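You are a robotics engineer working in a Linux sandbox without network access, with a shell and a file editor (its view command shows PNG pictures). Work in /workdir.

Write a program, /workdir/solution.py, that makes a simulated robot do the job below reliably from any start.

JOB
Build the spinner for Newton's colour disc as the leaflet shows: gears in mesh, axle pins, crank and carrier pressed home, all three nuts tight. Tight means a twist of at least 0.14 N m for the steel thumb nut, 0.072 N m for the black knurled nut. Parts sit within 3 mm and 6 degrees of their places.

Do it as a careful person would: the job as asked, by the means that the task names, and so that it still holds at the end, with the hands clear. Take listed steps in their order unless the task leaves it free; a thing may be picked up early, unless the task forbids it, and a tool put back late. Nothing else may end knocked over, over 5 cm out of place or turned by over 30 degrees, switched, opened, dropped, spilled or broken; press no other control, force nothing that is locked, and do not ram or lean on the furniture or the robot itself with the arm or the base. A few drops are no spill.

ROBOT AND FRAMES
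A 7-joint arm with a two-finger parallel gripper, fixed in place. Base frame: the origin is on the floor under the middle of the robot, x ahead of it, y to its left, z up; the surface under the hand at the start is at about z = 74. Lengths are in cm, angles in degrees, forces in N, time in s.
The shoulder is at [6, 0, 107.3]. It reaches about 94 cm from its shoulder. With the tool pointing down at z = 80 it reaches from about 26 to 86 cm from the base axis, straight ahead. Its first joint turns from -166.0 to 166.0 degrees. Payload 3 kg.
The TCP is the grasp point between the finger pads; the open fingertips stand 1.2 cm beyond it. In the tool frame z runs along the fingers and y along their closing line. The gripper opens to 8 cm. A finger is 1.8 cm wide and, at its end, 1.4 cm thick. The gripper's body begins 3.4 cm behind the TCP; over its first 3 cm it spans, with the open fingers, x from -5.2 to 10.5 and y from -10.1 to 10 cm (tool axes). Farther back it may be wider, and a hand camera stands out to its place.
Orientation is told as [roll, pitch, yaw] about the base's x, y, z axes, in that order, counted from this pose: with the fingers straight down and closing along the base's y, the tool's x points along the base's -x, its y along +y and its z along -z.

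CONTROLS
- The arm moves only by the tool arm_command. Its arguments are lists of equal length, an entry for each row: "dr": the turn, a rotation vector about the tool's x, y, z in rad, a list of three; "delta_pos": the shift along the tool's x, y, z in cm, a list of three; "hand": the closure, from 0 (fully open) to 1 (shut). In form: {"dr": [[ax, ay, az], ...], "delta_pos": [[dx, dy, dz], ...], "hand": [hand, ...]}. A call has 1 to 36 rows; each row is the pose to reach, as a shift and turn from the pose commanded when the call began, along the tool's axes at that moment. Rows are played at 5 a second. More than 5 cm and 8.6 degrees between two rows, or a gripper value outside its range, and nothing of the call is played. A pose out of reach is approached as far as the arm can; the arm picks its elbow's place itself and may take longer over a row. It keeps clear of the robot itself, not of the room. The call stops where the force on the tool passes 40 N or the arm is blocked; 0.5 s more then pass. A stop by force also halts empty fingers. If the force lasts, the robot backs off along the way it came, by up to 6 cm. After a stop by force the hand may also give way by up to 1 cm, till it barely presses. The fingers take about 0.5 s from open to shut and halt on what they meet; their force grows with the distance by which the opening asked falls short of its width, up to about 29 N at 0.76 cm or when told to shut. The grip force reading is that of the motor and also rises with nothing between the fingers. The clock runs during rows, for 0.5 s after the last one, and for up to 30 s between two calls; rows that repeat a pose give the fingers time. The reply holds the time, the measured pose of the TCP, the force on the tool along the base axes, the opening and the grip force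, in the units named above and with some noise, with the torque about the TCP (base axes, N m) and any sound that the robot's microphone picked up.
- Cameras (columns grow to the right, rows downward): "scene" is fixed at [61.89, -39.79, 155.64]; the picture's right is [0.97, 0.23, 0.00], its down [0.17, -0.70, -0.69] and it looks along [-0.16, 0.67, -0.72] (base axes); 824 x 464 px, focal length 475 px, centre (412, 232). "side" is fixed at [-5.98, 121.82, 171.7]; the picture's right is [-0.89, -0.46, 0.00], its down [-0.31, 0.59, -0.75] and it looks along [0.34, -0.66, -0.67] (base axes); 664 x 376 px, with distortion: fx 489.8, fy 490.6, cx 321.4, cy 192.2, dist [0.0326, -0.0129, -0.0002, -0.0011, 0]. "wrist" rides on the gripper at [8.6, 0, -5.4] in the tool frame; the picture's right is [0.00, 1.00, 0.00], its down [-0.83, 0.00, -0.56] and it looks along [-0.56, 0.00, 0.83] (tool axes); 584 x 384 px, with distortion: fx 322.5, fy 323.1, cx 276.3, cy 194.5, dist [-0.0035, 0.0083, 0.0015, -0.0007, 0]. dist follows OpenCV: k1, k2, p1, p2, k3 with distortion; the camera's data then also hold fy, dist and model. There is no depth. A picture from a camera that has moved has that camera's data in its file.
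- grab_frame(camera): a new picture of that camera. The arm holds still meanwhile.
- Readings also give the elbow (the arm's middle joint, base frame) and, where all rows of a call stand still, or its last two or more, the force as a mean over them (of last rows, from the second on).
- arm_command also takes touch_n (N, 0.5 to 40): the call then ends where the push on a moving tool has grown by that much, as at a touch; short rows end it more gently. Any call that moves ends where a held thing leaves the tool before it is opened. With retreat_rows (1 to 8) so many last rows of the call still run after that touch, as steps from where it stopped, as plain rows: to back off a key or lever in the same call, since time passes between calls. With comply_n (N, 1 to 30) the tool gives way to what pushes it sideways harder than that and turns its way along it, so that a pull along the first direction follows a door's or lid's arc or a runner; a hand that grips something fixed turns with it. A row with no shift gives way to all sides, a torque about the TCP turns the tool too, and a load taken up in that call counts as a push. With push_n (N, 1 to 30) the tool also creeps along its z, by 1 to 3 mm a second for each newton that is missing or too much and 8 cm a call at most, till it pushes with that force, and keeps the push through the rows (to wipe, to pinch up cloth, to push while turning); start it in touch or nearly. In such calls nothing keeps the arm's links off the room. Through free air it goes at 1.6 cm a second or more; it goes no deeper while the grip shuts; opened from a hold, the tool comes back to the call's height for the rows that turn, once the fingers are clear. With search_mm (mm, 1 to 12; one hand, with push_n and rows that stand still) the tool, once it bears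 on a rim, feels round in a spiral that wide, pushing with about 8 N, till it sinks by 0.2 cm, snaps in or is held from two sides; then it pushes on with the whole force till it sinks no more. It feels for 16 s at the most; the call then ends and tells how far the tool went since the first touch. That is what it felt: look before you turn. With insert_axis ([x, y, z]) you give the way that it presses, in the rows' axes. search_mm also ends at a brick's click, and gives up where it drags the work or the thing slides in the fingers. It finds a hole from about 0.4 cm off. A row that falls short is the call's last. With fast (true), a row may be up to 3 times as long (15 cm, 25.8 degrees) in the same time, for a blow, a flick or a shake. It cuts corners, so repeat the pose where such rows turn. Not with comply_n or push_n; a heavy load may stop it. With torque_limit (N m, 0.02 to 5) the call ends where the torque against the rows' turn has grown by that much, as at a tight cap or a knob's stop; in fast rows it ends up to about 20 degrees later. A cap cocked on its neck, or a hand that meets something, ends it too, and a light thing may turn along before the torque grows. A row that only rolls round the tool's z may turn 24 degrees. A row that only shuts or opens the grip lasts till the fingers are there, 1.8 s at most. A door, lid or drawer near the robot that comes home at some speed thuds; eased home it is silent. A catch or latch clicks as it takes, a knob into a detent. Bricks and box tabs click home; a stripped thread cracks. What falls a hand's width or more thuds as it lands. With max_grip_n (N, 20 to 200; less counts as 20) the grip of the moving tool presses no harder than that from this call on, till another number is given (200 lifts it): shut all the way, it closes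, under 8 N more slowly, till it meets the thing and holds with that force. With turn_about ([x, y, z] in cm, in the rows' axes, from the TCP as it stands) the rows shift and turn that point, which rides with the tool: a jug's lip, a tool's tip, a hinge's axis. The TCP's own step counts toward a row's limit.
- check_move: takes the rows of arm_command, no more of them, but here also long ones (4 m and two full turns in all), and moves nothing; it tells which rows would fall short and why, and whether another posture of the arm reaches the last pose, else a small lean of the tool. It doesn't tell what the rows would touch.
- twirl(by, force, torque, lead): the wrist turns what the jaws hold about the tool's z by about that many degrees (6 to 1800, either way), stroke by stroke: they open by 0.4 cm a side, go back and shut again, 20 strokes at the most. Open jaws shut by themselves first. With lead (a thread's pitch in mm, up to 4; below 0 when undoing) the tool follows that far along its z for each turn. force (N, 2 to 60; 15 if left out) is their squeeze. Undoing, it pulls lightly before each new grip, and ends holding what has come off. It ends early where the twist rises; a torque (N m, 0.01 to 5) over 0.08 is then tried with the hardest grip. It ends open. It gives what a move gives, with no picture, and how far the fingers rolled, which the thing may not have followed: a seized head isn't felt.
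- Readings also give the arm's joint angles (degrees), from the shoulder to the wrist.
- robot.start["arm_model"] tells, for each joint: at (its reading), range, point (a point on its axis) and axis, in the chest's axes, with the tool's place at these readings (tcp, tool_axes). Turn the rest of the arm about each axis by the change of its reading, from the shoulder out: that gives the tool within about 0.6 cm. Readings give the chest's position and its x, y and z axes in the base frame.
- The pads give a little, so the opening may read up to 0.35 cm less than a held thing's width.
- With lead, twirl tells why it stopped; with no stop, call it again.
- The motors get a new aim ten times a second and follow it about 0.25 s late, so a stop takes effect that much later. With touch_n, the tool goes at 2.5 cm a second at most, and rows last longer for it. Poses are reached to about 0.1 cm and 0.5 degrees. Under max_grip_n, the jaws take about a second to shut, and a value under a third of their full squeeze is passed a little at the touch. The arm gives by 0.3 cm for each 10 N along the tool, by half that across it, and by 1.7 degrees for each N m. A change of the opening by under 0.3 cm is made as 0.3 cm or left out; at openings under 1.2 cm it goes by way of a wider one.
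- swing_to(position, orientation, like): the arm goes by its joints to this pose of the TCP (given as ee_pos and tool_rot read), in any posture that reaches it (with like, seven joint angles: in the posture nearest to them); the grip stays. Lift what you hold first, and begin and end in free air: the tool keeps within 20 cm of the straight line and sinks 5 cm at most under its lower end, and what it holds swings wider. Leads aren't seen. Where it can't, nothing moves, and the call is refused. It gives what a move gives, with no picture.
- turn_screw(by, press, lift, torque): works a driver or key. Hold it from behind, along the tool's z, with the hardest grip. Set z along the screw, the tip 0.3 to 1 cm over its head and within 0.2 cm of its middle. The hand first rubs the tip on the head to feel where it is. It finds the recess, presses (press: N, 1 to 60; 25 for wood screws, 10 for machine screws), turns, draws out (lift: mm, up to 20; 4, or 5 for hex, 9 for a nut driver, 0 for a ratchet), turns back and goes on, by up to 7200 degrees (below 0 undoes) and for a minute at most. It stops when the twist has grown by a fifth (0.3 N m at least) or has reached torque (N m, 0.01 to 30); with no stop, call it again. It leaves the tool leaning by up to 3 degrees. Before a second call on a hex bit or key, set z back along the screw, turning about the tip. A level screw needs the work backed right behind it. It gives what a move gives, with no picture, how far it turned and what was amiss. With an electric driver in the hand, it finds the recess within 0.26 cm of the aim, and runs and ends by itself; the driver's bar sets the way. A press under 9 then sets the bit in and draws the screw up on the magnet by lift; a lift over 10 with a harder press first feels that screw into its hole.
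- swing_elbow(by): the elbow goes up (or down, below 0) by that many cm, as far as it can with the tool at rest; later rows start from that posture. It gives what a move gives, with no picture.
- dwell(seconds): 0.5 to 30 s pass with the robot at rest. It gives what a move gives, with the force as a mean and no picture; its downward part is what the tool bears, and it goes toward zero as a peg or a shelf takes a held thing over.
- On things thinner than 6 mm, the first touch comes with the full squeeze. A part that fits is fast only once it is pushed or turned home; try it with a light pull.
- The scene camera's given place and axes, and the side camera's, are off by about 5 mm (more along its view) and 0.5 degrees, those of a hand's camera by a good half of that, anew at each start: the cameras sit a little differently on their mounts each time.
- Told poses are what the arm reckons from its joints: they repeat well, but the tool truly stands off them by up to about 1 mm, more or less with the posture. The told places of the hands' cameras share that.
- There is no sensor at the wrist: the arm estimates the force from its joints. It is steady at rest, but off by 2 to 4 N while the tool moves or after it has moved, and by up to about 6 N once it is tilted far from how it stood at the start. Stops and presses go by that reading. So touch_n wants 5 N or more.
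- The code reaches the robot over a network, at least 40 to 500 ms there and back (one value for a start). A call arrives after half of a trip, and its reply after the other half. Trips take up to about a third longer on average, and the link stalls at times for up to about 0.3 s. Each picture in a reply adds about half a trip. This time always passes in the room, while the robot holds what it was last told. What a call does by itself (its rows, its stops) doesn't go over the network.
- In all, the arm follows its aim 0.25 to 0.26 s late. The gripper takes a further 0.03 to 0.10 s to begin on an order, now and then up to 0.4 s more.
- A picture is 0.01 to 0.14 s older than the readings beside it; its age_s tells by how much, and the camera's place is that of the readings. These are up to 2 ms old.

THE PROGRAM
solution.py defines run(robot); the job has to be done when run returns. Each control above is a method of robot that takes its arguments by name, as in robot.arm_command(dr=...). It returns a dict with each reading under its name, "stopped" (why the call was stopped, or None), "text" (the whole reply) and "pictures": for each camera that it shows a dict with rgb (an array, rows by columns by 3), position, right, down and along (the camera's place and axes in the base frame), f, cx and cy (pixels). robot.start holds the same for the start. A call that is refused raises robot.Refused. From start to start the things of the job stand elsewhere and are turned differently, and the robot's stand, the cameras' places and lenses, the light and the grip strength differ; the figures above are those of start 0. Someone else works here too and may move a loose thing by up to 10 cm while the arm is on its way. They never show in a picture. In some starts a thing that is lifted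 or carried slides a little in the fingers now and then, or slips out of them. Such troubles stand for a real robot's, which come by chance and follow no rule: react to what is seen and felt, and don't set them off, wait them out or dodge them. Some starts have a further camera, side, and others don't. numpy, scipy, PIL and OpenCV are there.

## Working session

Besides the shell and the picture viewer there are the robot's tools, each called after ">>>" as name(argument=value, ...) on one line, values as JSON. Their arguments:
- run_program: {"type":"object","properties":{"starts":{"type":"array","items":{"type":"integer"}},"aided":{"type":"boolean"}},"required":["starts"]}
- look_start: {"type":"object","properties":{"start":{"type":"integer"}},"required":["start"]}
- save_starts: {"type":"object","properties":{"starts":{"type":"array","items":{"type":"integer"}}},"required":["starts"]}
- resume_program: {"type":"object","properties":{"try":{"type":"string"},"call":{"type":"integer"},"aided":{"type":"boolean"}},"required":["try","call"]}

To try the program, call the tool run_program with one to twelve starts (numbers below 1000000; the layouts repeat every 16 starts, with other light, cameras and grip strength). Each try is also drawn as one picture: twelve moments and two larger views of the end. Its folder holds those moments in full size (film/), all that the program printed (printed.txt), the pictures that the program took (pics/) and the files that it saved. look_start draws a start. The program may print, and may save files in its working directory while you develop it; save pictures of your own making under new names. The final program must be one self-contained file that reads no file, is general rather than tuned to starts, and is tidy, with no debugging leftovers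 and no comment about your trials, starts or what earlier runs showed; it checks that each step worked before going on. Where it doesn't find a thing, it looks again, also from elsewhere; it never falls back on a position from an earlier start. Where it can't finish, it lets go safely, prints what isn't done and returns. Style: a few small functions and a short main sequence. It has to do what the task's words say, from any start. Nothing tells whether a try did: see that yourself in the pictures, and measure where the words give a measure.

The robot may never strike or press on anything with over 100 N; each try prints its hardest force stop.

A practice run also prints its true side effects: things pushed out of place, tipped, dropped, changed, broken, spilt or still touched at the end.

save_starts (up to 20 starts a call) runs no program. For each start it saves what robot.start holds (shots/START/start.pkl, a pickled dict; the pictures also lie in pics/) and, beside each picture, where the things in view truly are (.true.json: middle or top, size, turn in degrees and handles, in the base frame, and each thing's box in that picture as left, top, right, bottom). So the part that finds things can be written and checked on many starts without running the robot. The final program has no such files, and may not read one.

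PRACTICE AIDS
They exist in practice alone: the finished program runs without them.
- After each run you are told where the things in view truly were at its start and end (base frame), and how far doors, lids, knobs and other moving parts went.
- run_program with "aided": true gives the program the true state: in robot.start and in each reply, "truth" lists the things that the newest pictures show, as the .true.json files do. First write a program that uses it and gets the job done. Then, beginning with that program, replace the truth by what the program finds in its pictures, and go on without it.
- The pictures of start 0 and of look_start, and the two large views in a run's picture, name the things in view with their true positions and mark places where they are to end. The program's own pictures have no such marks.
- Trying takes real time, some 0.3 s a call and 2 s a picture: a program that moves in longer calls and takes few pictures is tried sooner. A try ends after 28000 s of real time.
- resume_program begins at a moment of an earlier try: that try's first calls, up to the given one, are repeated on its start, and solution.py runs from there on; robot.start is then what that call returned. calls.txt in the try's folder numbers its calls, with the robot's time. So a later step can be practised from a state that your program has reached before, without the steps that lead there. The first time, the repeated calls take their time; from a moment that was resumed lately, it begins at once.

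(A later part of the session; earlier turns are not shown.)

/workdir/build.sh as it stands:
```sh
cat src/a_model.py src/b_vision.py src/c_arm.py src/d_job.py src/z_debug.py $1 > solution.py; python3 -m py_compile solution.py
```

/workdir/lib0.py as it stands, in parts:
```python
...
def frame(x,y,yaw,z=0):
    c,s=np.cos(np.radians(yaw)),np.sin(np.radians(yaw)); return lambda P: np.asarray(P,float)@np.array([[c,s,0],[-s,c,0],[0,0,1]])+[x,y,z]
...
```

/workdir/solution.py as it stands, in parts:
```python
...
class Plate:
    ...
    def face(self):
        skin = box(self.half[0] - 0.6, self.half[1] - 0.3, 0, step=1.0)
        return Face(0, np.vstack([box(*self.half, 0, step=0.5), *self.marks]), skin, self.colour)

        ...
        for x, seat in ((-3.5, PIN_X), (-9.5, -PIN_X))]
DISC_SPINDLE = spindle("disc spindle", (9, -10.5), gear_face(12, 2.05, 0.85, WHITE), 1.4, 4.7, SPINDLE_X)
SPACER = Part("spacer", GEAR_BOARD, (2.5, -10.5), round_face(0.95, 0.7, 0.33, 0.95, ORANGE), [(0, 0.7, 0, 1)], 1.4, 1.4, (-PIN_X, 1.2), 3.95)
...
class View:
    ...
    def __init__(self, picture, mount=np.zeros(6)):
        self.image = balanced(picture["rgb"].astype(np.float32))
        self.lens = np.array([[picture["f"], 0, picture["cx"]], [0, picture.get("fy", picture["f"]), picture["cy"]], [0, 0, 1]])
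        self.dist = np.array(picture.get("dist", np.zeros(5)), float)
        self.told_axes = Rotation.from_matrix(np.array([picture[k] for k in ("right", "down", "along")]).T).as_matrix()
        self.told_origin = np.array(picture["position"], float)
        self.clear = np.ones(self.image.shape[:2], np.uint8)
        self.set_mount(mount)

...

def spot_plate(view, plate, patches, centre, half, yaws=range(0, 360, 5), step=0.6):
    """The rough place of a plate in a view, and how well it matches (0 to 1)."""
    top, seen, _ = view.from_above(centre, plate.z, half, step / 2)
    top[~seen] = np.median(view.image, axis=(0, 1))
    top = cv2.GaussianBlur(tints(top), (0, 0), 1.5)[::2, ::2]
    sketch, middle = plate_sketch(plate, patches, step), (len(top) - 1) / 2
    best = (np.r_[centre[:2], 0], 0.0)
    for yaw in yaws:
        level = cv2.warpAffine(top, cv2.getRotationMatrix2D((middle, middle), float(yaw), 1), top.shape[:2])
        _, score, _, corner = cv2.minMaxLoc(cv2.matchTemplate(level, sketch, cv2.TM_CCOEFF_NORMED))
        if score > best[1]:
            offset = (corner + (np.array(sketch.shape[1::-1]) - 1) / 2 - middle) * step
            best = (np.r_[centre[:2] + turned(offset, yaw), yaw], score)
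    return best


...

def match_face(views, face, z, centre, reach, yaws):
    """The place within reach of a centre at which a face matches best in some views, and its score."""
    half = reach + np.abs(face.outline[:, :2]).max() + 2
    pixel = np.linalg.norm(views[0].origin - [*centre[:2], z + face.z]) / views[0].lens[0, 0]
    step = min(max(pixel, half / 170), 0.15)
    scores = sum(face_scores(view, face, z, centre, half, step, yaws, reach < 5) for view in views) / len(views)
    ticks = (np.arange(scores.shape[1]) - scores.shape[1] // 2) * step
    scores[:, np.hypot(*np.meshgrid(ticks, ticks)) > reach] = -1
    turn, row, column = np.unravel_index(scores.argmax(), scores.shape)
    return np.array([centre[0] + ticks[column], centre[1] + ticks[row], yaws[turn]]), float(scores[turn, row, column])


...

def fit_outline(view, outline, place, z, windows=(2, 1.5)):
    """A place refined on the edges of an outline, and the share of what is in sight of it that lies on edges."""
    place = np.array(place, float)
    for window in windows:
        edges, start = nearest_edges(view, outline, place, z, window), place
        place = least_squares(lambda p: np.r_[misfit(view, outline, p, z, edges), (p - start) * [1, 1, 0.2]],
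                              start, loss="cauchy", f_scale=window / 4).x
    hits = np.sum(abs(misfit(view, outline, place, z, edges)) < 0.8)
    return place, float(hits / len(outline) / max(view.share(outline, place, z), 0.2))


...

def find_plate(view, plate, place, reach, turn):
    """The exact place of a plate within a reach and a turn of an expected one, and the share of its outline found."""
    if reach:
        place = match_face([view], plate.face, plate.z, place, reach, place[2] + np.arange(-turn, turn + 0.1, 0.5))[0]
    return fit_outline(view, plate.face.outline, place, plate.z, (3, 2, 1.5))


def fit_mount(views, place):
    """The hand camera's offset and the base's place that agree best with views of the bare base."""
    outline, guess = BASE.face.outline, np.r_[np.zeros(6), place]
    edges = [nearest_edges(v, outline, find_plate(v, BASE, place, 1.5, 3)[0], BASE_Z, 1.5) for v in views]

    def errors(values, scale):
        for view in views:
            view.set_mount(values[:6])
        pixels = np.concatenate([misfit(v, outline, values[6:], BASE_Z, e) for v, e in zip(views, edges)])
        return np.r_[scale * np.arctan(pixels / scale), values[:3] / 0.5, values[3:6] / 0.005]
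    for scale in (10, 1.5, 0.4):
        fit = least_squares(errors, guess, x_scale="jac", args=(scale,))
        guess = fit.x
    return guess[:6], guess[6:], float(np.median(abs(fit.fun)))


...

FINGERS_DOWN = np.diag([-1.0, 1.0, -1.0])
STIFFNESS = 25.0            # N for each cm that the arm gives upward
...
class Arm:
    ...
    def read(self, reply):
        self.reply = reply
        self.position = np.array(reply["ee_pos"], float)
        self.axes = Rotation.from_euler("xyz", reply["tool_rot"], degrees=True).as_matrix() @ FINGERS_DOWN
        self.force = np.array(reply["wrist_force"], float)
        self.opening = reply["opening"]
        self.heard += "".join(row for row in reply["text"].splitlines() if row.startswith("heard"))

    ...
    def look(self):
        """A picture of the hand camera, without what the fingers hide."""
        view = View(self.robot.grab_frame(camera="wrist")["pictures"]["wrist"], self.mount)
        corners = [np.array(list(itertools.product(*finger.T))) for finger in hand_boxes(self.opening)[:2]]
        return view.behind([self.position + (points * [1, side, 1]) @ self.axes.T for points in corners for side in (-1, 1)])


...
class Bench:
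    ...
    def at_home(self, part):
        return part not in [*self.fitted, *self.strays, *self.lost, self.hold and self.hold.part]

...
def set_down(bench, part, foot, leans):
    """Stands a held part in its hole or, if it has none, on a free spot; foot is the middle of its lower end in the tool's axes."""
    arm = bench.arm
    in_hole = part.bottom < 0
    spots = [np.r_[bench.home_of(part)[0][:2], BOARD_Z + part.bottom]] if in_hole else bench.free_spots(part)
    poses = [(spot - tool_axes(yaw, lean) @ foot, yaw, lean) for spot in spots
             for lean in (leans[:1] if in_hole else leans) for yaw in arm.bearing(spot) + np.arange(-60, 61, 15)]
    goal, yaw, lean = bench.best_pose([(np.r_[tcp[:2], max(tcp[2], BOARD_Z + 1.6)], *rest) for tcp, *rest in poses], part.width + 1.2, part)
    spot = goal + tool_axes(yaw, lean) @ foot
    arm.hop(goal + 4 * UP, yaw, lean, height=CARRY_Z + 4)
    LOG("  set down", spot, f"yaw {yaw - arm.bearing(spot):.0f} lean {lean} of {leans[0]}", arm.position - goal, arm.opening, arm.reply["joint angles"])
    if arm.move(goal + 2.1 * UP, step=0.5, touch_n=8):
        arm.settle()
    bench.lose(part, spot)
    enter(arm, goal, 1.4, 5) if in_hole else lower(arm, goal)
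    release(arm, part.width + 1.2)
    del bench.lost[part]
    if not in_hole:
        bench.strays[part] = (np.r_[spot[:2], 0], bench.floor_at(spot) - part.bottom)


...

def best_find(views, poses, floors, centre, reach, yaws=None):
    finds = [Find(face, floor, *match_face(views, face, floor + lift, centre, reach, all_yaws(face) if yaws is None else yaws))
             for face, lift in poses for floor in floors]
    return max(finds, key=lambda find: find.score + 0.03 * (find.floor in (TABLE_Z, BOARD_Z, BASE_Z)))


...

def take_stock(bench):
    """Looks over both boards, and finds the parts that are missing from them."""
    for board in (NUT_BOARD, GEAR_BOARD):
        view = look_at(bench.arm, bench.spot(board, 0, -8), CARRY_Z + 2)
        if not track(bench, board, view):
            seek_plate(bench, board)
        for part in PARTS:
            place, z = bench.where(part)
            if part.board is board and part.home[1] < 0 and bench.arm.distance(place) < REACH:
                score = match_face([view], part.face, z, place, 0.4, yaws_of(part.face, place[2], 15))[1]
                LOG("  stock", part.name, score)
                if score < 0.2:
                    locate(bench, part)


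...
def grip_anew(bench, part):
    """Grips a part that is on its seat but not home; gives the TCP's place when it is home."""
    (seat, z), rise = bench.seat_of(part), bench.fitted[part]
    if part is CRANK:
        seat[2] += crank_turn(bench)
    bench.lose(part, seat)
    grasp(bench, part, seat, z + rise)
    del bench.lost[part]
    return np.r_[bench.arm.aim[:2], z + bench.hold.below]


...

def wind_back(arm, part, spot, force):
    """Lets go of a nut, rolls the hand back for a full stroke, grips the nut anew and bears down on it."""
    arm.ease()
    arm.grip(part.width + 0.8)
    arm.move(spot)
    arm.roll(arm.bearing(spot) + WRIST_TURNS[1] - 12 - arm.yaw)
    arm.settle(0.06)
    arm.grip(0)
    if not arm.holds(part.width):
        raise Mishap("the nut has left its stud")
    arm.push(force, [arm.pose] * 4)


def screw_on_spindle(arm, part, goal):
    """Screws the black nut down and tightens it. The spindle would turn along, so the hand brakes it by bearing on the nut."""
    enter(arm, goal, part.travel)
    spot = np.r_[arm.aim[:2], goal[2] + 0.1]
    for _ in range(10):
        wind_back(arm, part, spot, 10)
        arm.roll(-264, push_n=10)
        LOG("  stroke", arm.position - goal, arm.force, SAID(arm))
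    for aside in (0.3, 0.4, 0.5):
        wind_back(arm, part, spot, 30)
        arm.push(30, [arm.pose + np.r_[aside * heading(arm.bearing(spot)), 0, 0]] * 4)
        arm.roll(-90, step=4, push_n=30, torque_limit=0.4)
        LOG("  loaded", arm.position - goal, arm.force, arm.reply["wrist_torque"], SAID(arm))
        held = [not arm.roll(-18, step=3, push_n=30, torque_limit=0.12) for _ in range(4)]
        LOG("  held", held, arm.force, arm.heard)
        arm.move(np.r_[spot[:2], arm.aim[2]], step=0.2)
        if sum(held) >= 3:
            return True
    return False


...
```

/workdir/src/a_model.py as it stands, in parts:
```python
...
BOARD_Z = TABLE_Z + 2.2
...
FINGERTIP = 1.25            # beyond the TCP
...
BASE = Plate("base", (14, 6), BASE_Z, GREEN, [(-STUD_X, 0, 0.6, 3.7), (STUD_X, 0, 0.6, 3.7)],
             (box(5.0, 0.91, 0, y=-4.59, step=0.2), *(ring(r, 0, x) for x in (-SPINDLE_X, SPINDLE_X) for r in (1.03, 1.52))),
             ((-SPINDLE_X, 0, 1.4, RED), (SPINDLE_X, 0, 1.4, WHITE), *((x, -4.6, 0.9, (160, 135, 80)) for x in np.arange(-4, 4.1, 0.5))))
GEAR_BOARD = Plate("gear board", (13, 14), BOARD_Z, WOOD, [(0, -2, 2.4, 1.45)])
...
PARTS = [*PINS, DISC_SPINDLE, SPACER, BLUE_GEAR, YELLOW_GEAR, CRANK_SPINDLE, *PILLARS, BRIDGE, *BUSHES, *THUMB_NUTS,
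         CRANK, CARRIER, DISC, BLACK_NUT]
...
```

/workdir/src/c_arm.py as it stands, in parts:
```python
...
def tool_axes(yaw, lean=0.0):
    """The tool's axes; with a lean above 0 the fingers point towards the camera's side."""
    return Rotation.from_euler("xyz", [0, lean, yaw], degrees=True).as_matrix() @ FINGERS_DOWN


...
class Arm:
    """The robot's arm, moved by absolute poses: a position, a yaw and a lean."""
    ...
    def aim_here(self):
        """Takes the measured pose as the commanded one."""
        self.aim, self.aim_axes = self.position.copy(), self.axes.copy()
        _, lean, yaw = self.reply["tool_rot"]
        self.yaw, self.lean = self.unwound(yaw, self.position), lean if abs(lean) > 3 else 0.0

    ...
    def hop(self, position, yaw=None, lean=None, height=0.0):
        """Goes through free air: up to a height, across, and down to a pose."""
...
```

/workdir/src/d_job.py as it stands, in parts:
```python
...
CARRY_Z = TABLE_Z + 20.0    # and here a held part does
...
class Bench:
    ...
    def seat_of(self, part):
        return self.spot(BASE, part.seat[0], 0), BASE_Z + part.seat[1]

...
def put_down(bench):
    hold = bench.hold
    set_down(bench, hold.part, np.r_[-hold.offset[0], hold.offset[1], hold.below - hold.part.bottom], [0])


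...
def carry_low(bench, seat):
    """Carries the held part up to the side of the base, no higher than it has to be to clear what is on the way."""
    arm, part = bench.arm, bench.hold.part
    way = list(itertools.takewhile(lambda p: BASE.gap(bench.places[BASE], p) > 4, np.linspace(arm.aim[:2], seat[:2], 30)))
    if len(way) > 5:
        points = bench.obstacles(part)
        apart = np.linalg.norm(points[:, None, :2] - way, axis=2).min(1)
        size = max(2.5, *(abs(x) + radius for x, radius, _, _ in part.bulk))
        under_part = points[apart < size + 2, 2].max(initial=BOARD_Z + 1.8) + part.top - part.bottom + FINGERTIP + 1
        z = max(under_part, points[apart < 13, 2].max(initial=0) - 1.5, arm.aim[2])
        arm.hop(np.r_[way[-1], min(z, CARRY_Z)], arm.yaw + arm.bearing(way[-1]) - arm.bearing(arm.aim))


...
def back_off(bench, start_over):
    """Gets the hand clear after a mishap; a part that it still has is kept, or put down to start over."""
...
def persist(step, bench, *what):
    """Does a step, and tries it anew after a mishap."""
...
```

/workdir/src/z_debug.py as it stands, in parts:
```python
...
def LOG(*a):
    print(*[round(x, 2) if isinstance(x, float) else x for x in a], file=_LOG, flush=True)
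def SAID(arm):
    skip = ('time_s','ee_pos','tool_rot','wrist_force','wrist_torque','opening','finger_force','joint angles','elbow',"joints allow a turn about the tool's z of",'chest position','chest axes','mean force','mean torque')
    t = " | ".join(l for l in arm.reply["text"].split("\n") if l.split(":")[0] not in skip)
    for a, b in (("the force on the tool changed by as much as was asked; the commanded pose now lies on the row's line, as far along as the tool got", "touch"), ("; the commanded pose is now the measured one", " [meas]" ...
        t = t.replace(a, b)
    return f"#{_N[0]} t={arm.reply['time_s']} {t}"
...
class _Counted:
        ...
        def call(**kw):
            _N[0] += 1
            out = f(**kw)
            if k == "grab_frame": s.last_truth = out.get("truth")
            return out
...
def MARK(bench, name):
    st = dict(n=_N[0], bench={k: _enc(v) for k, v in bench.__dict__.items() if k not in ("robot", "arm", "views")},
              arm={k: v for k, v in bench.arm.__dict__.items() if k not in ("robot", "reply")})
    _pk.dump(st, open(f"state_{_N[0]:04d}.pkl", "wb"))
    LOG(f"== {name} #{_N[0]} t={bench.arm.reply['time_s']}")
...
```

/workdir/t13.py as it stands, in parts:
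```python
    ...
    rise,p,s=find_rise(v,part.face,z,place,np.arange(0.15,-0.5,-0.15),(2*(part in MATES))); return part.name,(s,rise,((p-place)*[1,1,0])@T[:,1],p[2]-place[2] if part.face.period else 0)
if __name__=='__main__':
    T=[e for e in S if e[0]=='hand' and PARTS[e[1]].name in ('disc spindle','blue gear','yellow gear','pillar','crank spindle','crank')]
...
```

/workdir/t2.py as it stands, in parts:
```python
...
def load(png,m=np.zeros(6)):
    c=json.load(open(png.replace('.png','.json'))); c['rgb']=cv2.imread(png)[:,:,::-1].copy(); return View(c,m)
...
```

```bash
cd /workdir && cat > mock.py <<'EOF'
"""dev: a kinematic stand-in for the robot with stubbed vision, to catch plain errors. mock.py LAYOUT"""
import sys,pickle,numpy as np,inspect as _ins,os,time
from scipy.spatial.transform import Rotation as Ro
lay=int(sys.argv[1]); L=pickle.load(open('/workdir/layouts.pkl','rb'))[lay]
start=pickle.load(open(f'/workdir/shots/{lay}/start.pkl','rb'))
code=open('/workdir/solution.py').read(); os.makedirs('/tmp/mock',exist_ok=True); os.chdir('/tmp/mock')
G={'__name__':'sol'}; sys.modules['sol']=type(sys)('sol'); G=sys.modules['sol'].__dict__
exec(compile(code,'solution.py','exec'),G)
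FD=G['FINGERS_DOWN']; vals=list(L.values()) if isinstance(L,dict) else list(L)
TRUE={p:np.array(v,float)[:3] for p,v in zip(G['PLATES'],vals)}
def up(name):
    for f in _ins.stack(0)[1:]:
        if name in f.frame.f_locals: return f.frame.f_locals[name]
def inside(fn): return any(f.function==fn for f in _ins.stack(0))
class Robot:
    class Refused(Exception): pass
    def __init__(s):
        s.start=start; s.p=np.array(start['ee_pos'],float); s.A=Ro.from_euler('xyz',start['tool_rot'],degrees=True).as_matrix()@FD; s.op=8.; s.t=0; s.pics=0; s.h=0
    def rep(s,stopped=None,text=''):
        return {'ee_pos':s.p.tolist(),'tool_rot':Ro.from_matrix(s.A@FD).as_euler('xyz',degrees=True).tolist(),'wrist_force':[0,0,0],'wrist_torque':[0,0,0],'opening':s.op,'stopped':stopped,'text':text,'time_s':round(s.t,1),'joint angles':[]}
    def arm_command(s,dr,delta_pos,hand,**o):
        assert 1<=len(dr)<=36
        d=np.vstack([[0,0,0],delta_pos]); r=Ro.from_rotvec(np.vstack([[0,0,0],dr])); w=(r[:-1].inv()*r[1:]).as_rotvec(degrees=True); st=np.linalg.norm(np.diff(d,axis=0),axis=1)
        for a,b in zip(w,st):
            pure=b<1e-6 and np.hypot(*a[:2])<1e-4
            if b>5 or np.linalg.norm(a)>(24 if pure else 8.6): print('REFUSED',a,b,[f.function for f in _ins.stack(0)][1:7]); raise s.Refused('row')
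        s.t+=0.2*len(dr)+0.8
        if inside('slide') and s.h==1 and hand[-1]==1: TRUE[up('plate')][:2]+=(s.A@d[-1])[:2]
        s.p=s.p+s.A@d[-1]; s.A=s.A@r[-1].as_matrix()
        if hand[-1]<1: s.op=8*(1-hand[-1])
        elif s.h<1: s.op=0 if inside('play_drop') and not inside('grip') else (up('width') if inside('take') or inside('scoop') else up('part').width) 
        if hand[-1]==1 and s.h<1 and inside('grip'):
            fr=[f for f in _ins.stack(0) if f.function in('take','scoop','wind_back')][0].frame.f_locals; s.op=(fr['width'] if 'width' in fr else fr['part'].width)-0.05
        s.h=hand[-1]
        if inside('lower'): s.p[2]+=0.5; return s.rep("stopped in row 3: the commanded pose now lies on the row's line")
        if o.get('torque_limit',1)<0.2: return s.rep('stopped: torque')
        return s.rep(text='heard: snap' if o.get('push_n',0)>=15 else '')
    def twirl(s,**o): s.t+=30; s.op+=0.8; s.h=0.5; return s.rep('the twist rose to the torque')
    def grab_frame(s,camera):
        s.pics+=1; s.t+=0.5; c=dict(start['pictures']['wrist']); C=np.array([[0,1,0],[-0.8315,0,-0.5556],[-0.5556,0,0.8315]]); 
        c['right'],c['down'],c['along']=(C@s.A.T).tolist(); c['position']=(s.p+s.A@[8.6,0,-5.4]).tolist()
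        return {'pictures':{'wrist':c}}
G['spot_plate']=lambda view,plate,*a,**k:(TRUE[plate].copy(),0.8)
G['find_plate']=lambda view,plate,*a:(TRUE[plate].copy(),0.9)
G['fit_mount']=lambda views,place:(np.zeros(6),place,0.1)
def match_face(views,face,z,centre,reach,yaws):
    b=up('bench'); part=up('part')
    if inside('take_stock') and not inside('locate'): return np.array(centre,float),(0.1 if part is G['DISC_SPINDLE'] else 0.6)
    if inside('best_find'): return np.r_[centre[:2],yaws[len(yaws)//2]],0.5+0.1*(face.tip>0)
    if inside('crank_turn'): match_face.n+=1; return np.r_[centre[:2],centre[2]+(140,40,0,0,0)[match_face.n]],0.5
    if inside('take_stock') and b.at_home(part) and not match_face.once>1: match_face.once+=1; return np.array(centre,float),0.1
    return np.array(centre,float),0.6
match_face.n=-1; match_face.once=0
G['match_face']=match_face; G['fit_outline']=lambda view,o,place,z,*a:(np.array(place,float),0.9)
r=Robot(); t=time.time(); G['run'](r); G['_LOG'].flush(); print('robot s',round(r.t),'pics',r.pics,'cpu',round(time.time()-t))
EOF
python3 -c "
import pickle; L=pickle.load(open('layouts.pkl','rb')); print(type(L)); 
for k in range(16): print(k,L[k])"; ls shots | head -30 | tr '\n' ' '
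```

```text
<class 'dict'>
0 {'base': array([54.6, 34.7, 38. ]), 'A': array([ 30.4627074 ,  60.16399672, -47.        ]), 'B': array([ 74.24910737,  11.25482968, -58.        ]), 'ds': {'name': 'disc spindle', 'centre': [26.9, 42.3, 78.7], 'size': [2.7, 2.7, 9.3], 'yaw': -32.0, 'tilt': 0, 'foot_top_z': [74.0, 83.3], 'box': [346, 175, 358, 206]}}
1 {'base': array([  56.6,   41. , -121. ]), 'A': array([ 31.11211806,  64.00941916, -41.        ]), 'B': array([ 77.57483863,  22.42482072, -33.        ]), 'ds': {'name': 'disc spindle', 'centre': [31.0, 50.1, 79.1], 'size': [2.7, 2.7, 9.3], 'yaw': -41.0, 'tilt': 0, 'foot_top_z': [74.5, 83.8], 'box': [294, 225, 308, 244]}}
2 {'base': array([53.8, 58.3, 60. ]), 'A': array([ 22.70941916,  75.61211806, -49.        ]), 'B': array([ 68.92117602,  30.34535632, -56.        ]), 'ds': {'name': 'disc spindle', 'centre': [12.0, 65.1, 78.7], 'size': [2.7, 2.7, 9.3], 'yaw': -13.0, 'tilt': 0, 'foot_top_z': [74.0, 83.3], 'box': [246, 279, 263, 293]}}
3 {'base': array([46.3, 43.3, 64. ]), 'A': array([ 23.75807515,  62.21838581, -56.        ]), 'B': array([ 65.25668411,  17.1253576 , -41.        ]), 'ds': {'name': 'disc spindle', 'centre': [20.0, 48.9, 79.1], 'size': [2.7, 2.7, 9.3], 'yaw': -56.0, 'tilt': 0, 'foot_top_z': [74.5, 83.8], 'box': [346, 143, 358, 170]}}
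4 {'base': array([50.7, 39.6, 27. ]), 'A': array([ 21.63208889,  62.58557522, -50.        ]), 'B': array([ 72.92117602,  16.54535632, -56.        ]), 'ds': {'name': 'disc spindle', 'centre': [19.3, 48.9, 79.1], 'size': [2.7, 2.7, 9.3], 'yaw': -50.0, 'tilt': 0, 'foot_top_z': [74.5, 83.8], 'box': [346, 131, 358, 156]}}
5 {'base': array([ 47.3,  53.9, -58. ]), 'A': array([ 24.2755705 ,  75.81803399, -36.        ]), 'B': array([ 66.50406215,  24.1350967 , -54.        ]), 'ds': {'name': 'disc spindle', 'centre': [25.4, 62.1, 79.1], 'size': [2.7, 2.7, 9.3], 'yaw': -36.0, 'tilt': 0, 'foot_top_z': [74.5, 83.8], 'box': [304, 285, 323, 324]}}
6 {'base': array([ 43.7,  50.6, 128. ]), 'A': array([ 12.18927807,  69.77734114, -33.        ]), 'B': array([ 63.52878922,  23.57820456, -42.        ]), 'ds': {'name': 'disc spindle', 'centre': [14.0, 56.1, 79.1], 'size': [2.7, 2.7, 9.3], 'yaw': -33.0, 'tilt': 0, 'foot_top_z': [74.5, 83.8], 'box': [322, 178, 336, 210]}}
7 {'base': array([41.9, 38.6, 18. ]), 'A': array([ 20.58628965,  64.53826121, -48.        ]), 'B': array([ 68.83686028,  17.68782217, -30.        ]), 'ds': {'name': 'disc spindle', 'centre': [18.9, 50.9, 79.1], 'size': [2.7, 2.7, 9.3], 'yaw': -48.0, 'tilt': 0, 'foot_top_z': [74.5, 83.8], 'box': [347, 285, 367, 327]}}
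8 {'base': array([  60.3,   55.2, -132. ]), 'A': array([ 35.68557522,  74.03208889, -40.        ]), 'B': array([ 81.89592427,  26.74411496, -29.        ]), 'ds': {'name': 'disc spindle', 'centre': [32.7, 57.3, 78.7], 'size': [2.7, 2.7, 9.3], 'yaw': 89.0, 'tilt': 0, 'foot_top_z': [74.0, 83.3], 'box': [353, 151, 362, 172]}}
9 {'base': array([67.8, 37. , 59. ]), 'A': array([ 40.88404029,  56.77938524, -20.        ]), 'B': array([ 85.66600658,  13.02260238, -63.        ]), 'ds': {'name': 'disc spindle', 'centre': [37.5, 42.2, 78.7], 'size': [2.7, 2.7, 9.3], 'yaw': -14.0, 'tilt': 0, 'foot_top_z': [74.0, 83.3], 'box': [399, 335, 412, 357]}}
10 {'base': array([ 54.9,  46.9, -54. ]), 'A': array([ 27.98628965,  69.33826121, -48.        ]), 'B': array([ 70.22045447,  17.42124042, -39.        ]), 'ds': {'name': 'disc spindle', 'centre': [26.1, 55.6, 79.1], 'size': [2.7, 2.7, 9.3], 'yaw': -48.0, 'tilt': 0, 'foot_top_z': [74.5, 83.8], 'box': [279, 314, 298, 350]}}
11 {'base': array([  62.1,   37.1, -148. ]), 'A': array([ 23.90363005,  60.79727102, -37.        ]), 'B': array([ 70.72878922,   9.27820456, -42.        ]), 'ds': {'name': 'disc spindle', 'centre': [44.6, 51.8, 75.2], 'size': [2.7, 2.7, 9.3], 'yaw': -168.0, 'tilt': 100, 'foot_top_z': [72.6, 77.8], 'box': [433, 145, 443, 175]}}
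12 {'base': array([58.9, 47.7, 76. ]), 'A': array([ 35.3143346 ,  69.13007615, -59.        ]), 'B': array([ 78.39778661,  22.02442882, -52.        ]), 'ds': {'name': 'disc spindle', 'centre': [10.2, 66.0, 75.2], 'size': [2.7, 2.7, 9.3], 'yaw': -54.0, 'tilt': 100, 'foot_top_z': [73.0, 77.3], 'box': [324, 124, 350, 134]}}
13 {'base': array([  69.1,   44.1, -151. ]), 'A': array([ 39.38628965,  66.43826121, -48.        ]), 'B': array([ 79.4810225 ,  18.58524244, -44.        ]), 'ds': {'name': 'disc spindle', 'centre': [34.4, 49.6, 78.7], 'size': [2.7, 2.7, 9.3], 'yaw': 167.0, 'tilt': 0, 'foot_top_z': [74.0, 83.3], 'box': [363, 164, 372, 186]}}
14 {'base': array([ 56.5,  43.2, -77. ]), 'A': array([ 26.48628965,  60.33826121, -48.        ]), 'B': array([ 79.52045447,  19.42124042, -39.        ]), 'ds': {'name': 'disc spindle', 'centre': [24.7, 46.6, 79.1], 'size': [2.7, 2.7, 9.3], 'yaw': -48.0, 'tilt': 0, 'foot_top_z': [74.5, 83.8], 'box': [343, 163, 354, 186]}}
15 {'base': array([ 55.2,  45.5, -97. ]), 'A': array([ 31.77602151,  69.43132295, -52.        ]), 'B': array([ 73.07483863,  16.22482072, -33.        ]), 'ds': {'name': 'disc spindle', 'centre': [21.0, 45.2, 75.0], 'size': [2.7, 2.7, 9.3], 'yaw': -59.0, 'tilt': 106, 'foot_top_z': [71.9, 78.1], 'box': [425, 172, 452, 182]}}
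0 1 10 1000 11 12 13 14 15 16 17 18 19 2 20 21 22 23 24 25 26 27 28 29 3 30 31 4 43 44 
```

```bash
cd /workdir && python3 - <<'EOF'
import pickle
L=pickle.load(open('layouts.pkl','rb'))
tab={k:[round(float(x),1) for x in (*v['base'][:2],*v['A'][:2])] for k,v in L.items()}
open('x7_head.py','w').write(f"\n_LAY = {tab}\n"+'''
def layout_of(bench):
    p = np.r_[bench.places[BASE][:2], bench.places[GEAR_BOARD][:2]]
    return min(_LAY, key=lambda k: np.linalg.norm(p - _LAY[k]))
_play = Arm.play
def play_drop(self, rows, **o):
    n = getattr(self, "drop_in", None)
    if n is None or "touch_n" in o: return _play(self, rows, **o)
    if n >= len(rows) - 1 and not (rows[-1][2] > CARRY_Z - 0.1 and len(rows) > 3):
        self.drop_in = max(n - len(rows), 0); return _play(self, rows, **o)
    self.drop_in, n = None, max(min(n, len(rows) - 3), 0)
    rows = rows[:n + 3]
    self.call(self.robot.arm_command, dr=[Rotation.from_matrix(self.aim_axes.T @ tool_axes(*row[3:])).as_rotvec().tolist() for row in rows],
              delta_pos=[((row[:3] - self.aim) @ self.aim_axes).tolist() for row in rows], hand=[1.0] * n + [1 - (self.opening + 0.9) / 8] * (len(rows) - n))
    heard = SAID(self); self.aim_here(); _play(self, [self.pose]); self.opening = 0.0
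    LOG("  DROPPED at", rows[n][:3], heard)
    self.reply["stopped"] = "dropped on purpose"
    return False
Arm.play = play_drop
_pick = pick
def pick(bench, part):
    _pick(bench, part)
    bench.arm.drop_in = bench.__dict__.setdefault("plan", {}).pop(PARTS.index(part), None)
_assemble = assemble
def assemble(bench):
    k = layout_of(bench); bench.plan = dict(DROPS.get(k, {})); LOG("LAYOUT", k, bench.plan)
    try:
        _assemble(bench)
    except Trouble as trouble:
        LOG("TROUBLE", trouble)
        for part in [PARTS[i] for i in bench.plan]:
            try:
                if bench.hold or bench.arm.hand == 1: back_off(bench, True)
                MARK(bench, "only drop " + part.name)
                persist(lambda b: (pick(b, part), carry_low(b, b.seat_of(part)[0]), b.arm.hop(np.r_[b.seat_of(part)[0][:2], CARRY_Z]), put_down(b)), bench)
            except Trouble as t2:
                LOG("TROUBLE", t2)
        raise
''')
EOF
cat > x7_plan.py <<'EOF'
# 0,1 pins 2 disc sp 3 spacer 4 blue 5 yellow 6 crank sp 7,8 pillars 9 bridge 10,11 bushes 12,13 nuts 14 crank 15 carrier 16 disc 17 black nut
DROPS = {0: {0: 3, 3: 9, 4: 3, 7: 2, 10: 4, 14: 3, 17: 3},
         1: {1: 30, 2: 3, 5: 7, 8: 7, 9: 2, 12: 8, 15: 2},
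         3: {0: 8, 6: 3, 7: 4, 11: 9, 13: 30, 16: 3},
         4: {2: 8, 4: 30, 6: 8, 9: 6, 14: 7, 15: 7, 17: 30}}
EOF
cat x7_head.py x7_plan.py > x7.py; sh build.sh x7.py; sed -i "s/TRUE={p:np.array(v,float)\[:3\] for p,v in zip(G\['PLATES'\],vals)}/TRUE={p:np.array(v,float)[:3] for p,v in zip(G['PLATES'],vals[:3])}/" mock.py; python3 mock.py 0; grep -v "^    \(base\|gear\|nut\)" /tmp/mock/log.txt | cut -c1-170 | head -60
```

```text
robot s 1566 pics 137 cpu 24
survey -30 [54.6 34.7 38. ] 0.80 [ 30.46  60.16 -47.  ] 0.80 [ 74.25  11.25 -58.  ] 0.80
mount [0. 0. 0.] [0. 0. 0.] [54.6 34.7 38. ] 0.1 [0.9 0.9 0.9 0.9 0.9 0.9 0.9]
  stock pillar 0.6
  stock pillar 0.6
  stock bush 0.6
  stock bush 0.6
  stock thumb nut 0.6
  stock thumb nut 0.6
  stock black nut 0.6
  stock axle pin 0.6
  stock axle pin 0.6
  stock disc spindle 0.1
  disc spindle seen [0. 0. 0.] 0.10 yaw 39
  disc spindle seen [0. 0. 0.] 0.10 yaw 129
  SEARCH disc spindle [28.92 46.42] 100 74.0 [ 28.92  46.42 180.  ] 0.6
    examine | 0: [28.92 46.42 15.  ] +0.00 0.50 | 100: [ 28.92  46.42 180.  ] +0.00 0.60 
  scoop [-0. -0.  0.] 0.75 [0. 0. 0.] yaw 116 lean 0 #39 t=79.0 
  lay [55.86 37.63 78.05] 98.6 0.75
  lower [-0. -0.  0.] [0. 0. 0.] #41 t=86.8 
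    examine | 0: [55.86 37.63 15.  ] +0.00 0.50 | 100: [ 55.86  37.63 180.  ] +0.00 0.60 
  scoop [-0. -0.  0.] 0.75 [0. 0. 0.] yaw 142 lean 45 #54 t=116.3 
  set down [28.92 46.42 74.5 ] yaw 45 lean -55 of -55 [-0. -0.  4.] 0.75 []
  lower [-0. -0.  0.] [0. 0. 0.] #57 t=127.5 
  disc spindle seen [0. 0. 0.] 0.60 yaw 39
  stock spacer 0.6
  stock blue gear 0.6
  stock yellow gear 0.6
  stock crank spindle 0.6
LAYOUT 0 {0: 3, 3: 9, 4: 3, 7: 2, 10: 4, 14: 3, 17: 3}
== axle pin #62 t=134.3
  axle pin seen [0. 0. 0.] 0.60 yaw 43
  grip 0.55 [0. 0. 0.] hold([-0.  0.],2.55,-165.0)
  DROPPED at [20.4  55.56 92.8 ] #69 t=146.3 
  MISHAP the arm was stopped on its way: dropped on purpose [26.88 52.01 92.8 ] 0.0 #70 t=147.3 
== axle pin #73 t=151.3
  SEARCH axle pin [26.88 52.01] 92 74.0 [ 26.88  52.01 180.  ] 0.6
    examine | 0: [26.88 52.01  0.  ] +0.00 0.50 | 92: [ 26.88  52.01 180.  ] +0.00 0.60 
  scoop [-0.  0.  0.] 0.55 [0. 0. 0.] yaw 112 lean 0 #84 t=176.9 
  lay [56.16 37.33 78.05] 98.98 0.55
  lower [ 0. -0.  0.] [0. 0. 0.] #86 t=184.9 
    examine | 0: [56.16 37.33  0.  ] +0.00 0.50 | 92: [ 56.16  37.33 180.  ] +0.00 0.60 
  scoop [ 0. -0.  0.] 0.55 [0. 0. 0.] yaw 143 lean 45 #99 t=214.0 
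  set down [20.4  55.56 74.6 ] yaw -15 lean -47 of -47 [-0.  0.  4.] 0.55 []
  lower [-0.  0.  0.] [0. 0. 0.] #102 t=226.2 
  axle pin seen [0. 0. 0.] 0.60 yaw 43
  grip 0.55 [0. 0. 0.] hold([-0.  0.],2.55,-165.0)
  in hand [0. 0.] rise 0.00 turn 0.00 score 0.60 open 0.5499999999999999
  lower [ 0. -0.  0.] [0. 0. 0.] #117 t=253.6 
  press 15 [ 0. -0.  0.] [0. 0. 0.] #118 t=255.8 heard: snap
  seated [0. 0.] rise 0.00 score 0.60
== axle pin #122 t=260.0
  axle pin seen [0. 0. 0.] 0.60 yaw 8
  grip 0.55 [0. 0. 0.] hold([-0.  0.],2.55,-135.0)
  in hand [0. 0.] rise 0.00 turn 0.00 score 0.60 open 0.5499999999999999
  lower [ 0. -0.  0.] [0. 0. 0.] #134 t=284.5 
  press 15 [ 0. -0.  0.] [0. 0. 0.] #135 t=286.7 heard: snap
  seated [0. 0.] rise 0.00 score 0.60
== disc spindle #139 t=290.9
  disc spindle seen [0. 0. 0.] 0.60 yaw 39
  grip 0.75 [0. 0. 0.] hold([-0.  0.],4.70,-150.0)
```

```bash
cd /workdir && python3 - <<'EOF'
p='src/d_job.py'; s=open(p).read()
s=s.replace("under_part = points[apart < size + 2, 2].max(initial=BOARD_Z + 1.8) + part.top - part.bottom + FINGERTIP + 1",
"under_part = points[apart < size + 1.5, 2].max(initial=BOARD_Z + 1.8) + bench.hold.below - part.bottom + 2.2")
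open(p,'w').write(s)
EOF
sh build.sh x7.py; for l in 3 4 12 2; do python3 mock.py $l; grep -E "DROPPED|set down|slid|TROUBLE|Trace|Error|NOT DONE|END|turned|held|MISHAP" /tmp/mock/log.txt | grep -v purpose | cut -c1-130; done
```

```text
robot s 1560 pics 136 cpu 23
  set down [20.09 48.89 74.5 ] yaw 45 lean -55 of -55 [ 0. -0.  4.] 0.75 []
  DROPPED at [34.26 50.48 85.25] #69 t=146.5 
  set down [13.1  59.25 74.6 ] yaw -30 lean -47 of -47 [ 0. -0.  4.] 0.55 []
  DROPPED at [21.43 62.2  87.3 ] #216 t=422.6 
  set down [16.52 67.59 74.5 ] yaw 45 lean -17 of -17 [0. 0. 4.] 0.75 []
  DROPPED at [54.25 31.16 83.9 ] #277 t=544.8 
  set down [13.77 62.72 76.2 ] yaw -15 lean -40 of -45 [-0. -0.  4.] 1.55 []
  DROPPED at [51.64 28.65 85.6 ] #391 t=772.2 
  set down [13.77 62.72 76.61] yaw -15 lean -35 of -45 [-0.  0.  4.] 1.95 []
  DROPPED at [42.69 31.57 94.  ] #474 t=996.5 
  set down [13.77 62.72 76.63] yaw -15 lean -35 of -45 [-0.  0.  4.] 2.15 []
  DROPPED at [69.07 24.7  86.1 ] #570 t=1242.6 
  held [True, True, True, True] [0. 0. 0.] heard: snapheard: snapheard: snap
  turned [0. 0. 0.] #728 t=1534.1 
  turned [0. 0. 0.] #737 t=1549.2 
END [] #744 t=1559.1 
robot s 1574 pics 138 cpu 23
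  set down [19.37 48.94 74.5 ] yaw 45 lean -55 of -55 [0. 0. 4.] 0.75 []
  DROPPED at [39.64 45.31 89.07] #104 t=212.3 
  set down [19.37 48.94 74.5 ] yaw 45 lean -55 of -55 [-0. -0.  4.] 0.75 []
  DROPPED at [51.83 40.85 94.  ] #182 t=372.6 
  DROPPED at [33.79 47.96 87.3 ] #254 t=524.9 
  set down [13.87 67.17 74.5 ] yaw 45 lean -17 of -17 [-0.  0.  4.] 0.75 []
  DROPPED at [37.03 56.84 87.1 ] #349 t=712.0 
  DROPPED at [57.38 31.   85.6 ] #463 t=1026.4 
  DROPPED at [66.2  35.59 88.88] #501 t=1103.6 
  set down [11.65 62.04 76.2 ] yaw 45 lean -18 of -18 [-0.  0.  4.] 0.5 []
  DROPPED at [56.89 39.82 94.  ] #578 t=1259.4 
  set down [11.65 62.04 76.66] yaw -15 lean -35 of -45 [-0.  0.  4.] 2.55 []
  held [True, True, True, True] [0. 0. 0.] heard: snapheard: snapheard: snap
  turned [0. 0. 0.] #728 t=1547.3 
  turned [0. 0. 0.] #737 t=1562.8 
END [] #744 t=1573.9 
robot s 1132 pics 101 cpu 16
  set down [30.95 56.01 74.5 ] yaw 45 lean -55 of -55 [0. 0. 4.] 0.75 []
  slid base [-2.6  -2.34] [-2.6  -2.34 -0.  ] [0. 0. 0.] 0.55 #68 t=147.1 
  slid gear board [-1.95 -4.6 ] [-1.95 -4.6   0.  ] [0. 0. 0.] 2.35 #233 t=441.2 
  slid nut board [-6.7  -2.04] [-6.7  -2.04  0.  ] [0. 0. 0.] 0.45 #355 t=766.8 
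  held [True, True, True, True] [0. 0. 0.] heard: snapheard: snapheard: snap
  turned [0. 0. 0.] #517 t=1060.8 
  turned [0. 0. 0.] #526 t=1077.1 
  slid gear board [1.95 4.6 ] [1.95 4.6  0.  ] [0. 0. 0.] 2.35 #537 t=1095.3 
  slid nut board [6.7  2.04] [6.7  2.04 0.  ] [0. 0. 0.] 0.45 #548 t=1119.3 
END [] #555 t=1131.2 
robot s 1090 pics 95 cpu 14
  set down [20.69 61.93 74.5 ] yaw 45 lean -55 of -55 [-0.  0.  4.] 0.75 []
  slid base [-5.71 -6.96] [-5.71 -6.96  0.  ] [0. 0. 0.] 0.55 #68 t=150.1 
  slid gear board [-1.51 -6.84] [-1.51 -6.84  0.  ] [0. 0. 0.] 2.35 #183 t=357.8 
  slid nut board [-1.8  -0.87] [-1.8  -0.87  0.  ] [0. 0. 0.] 0.45 #355 t=770.6 
  held [True, True, True, True] [0. 0. 0.] heard: snapheard: snapheard: snap
  turned [0. 0. 0.] #509 t=1043.2 
  turned [0. 0. 0.] #518 t=1057.9 
  slid gear board [1.51 6.84] [1.51 6.84 0.  ] [0. 0. 0.] 2.35 #529 t=1077.7 
END [] #536 t=1089.8 
```

```bash
cd /workdir && cp -r src src_v4
sh build.sh x7.py
```

```text
(no output)
```

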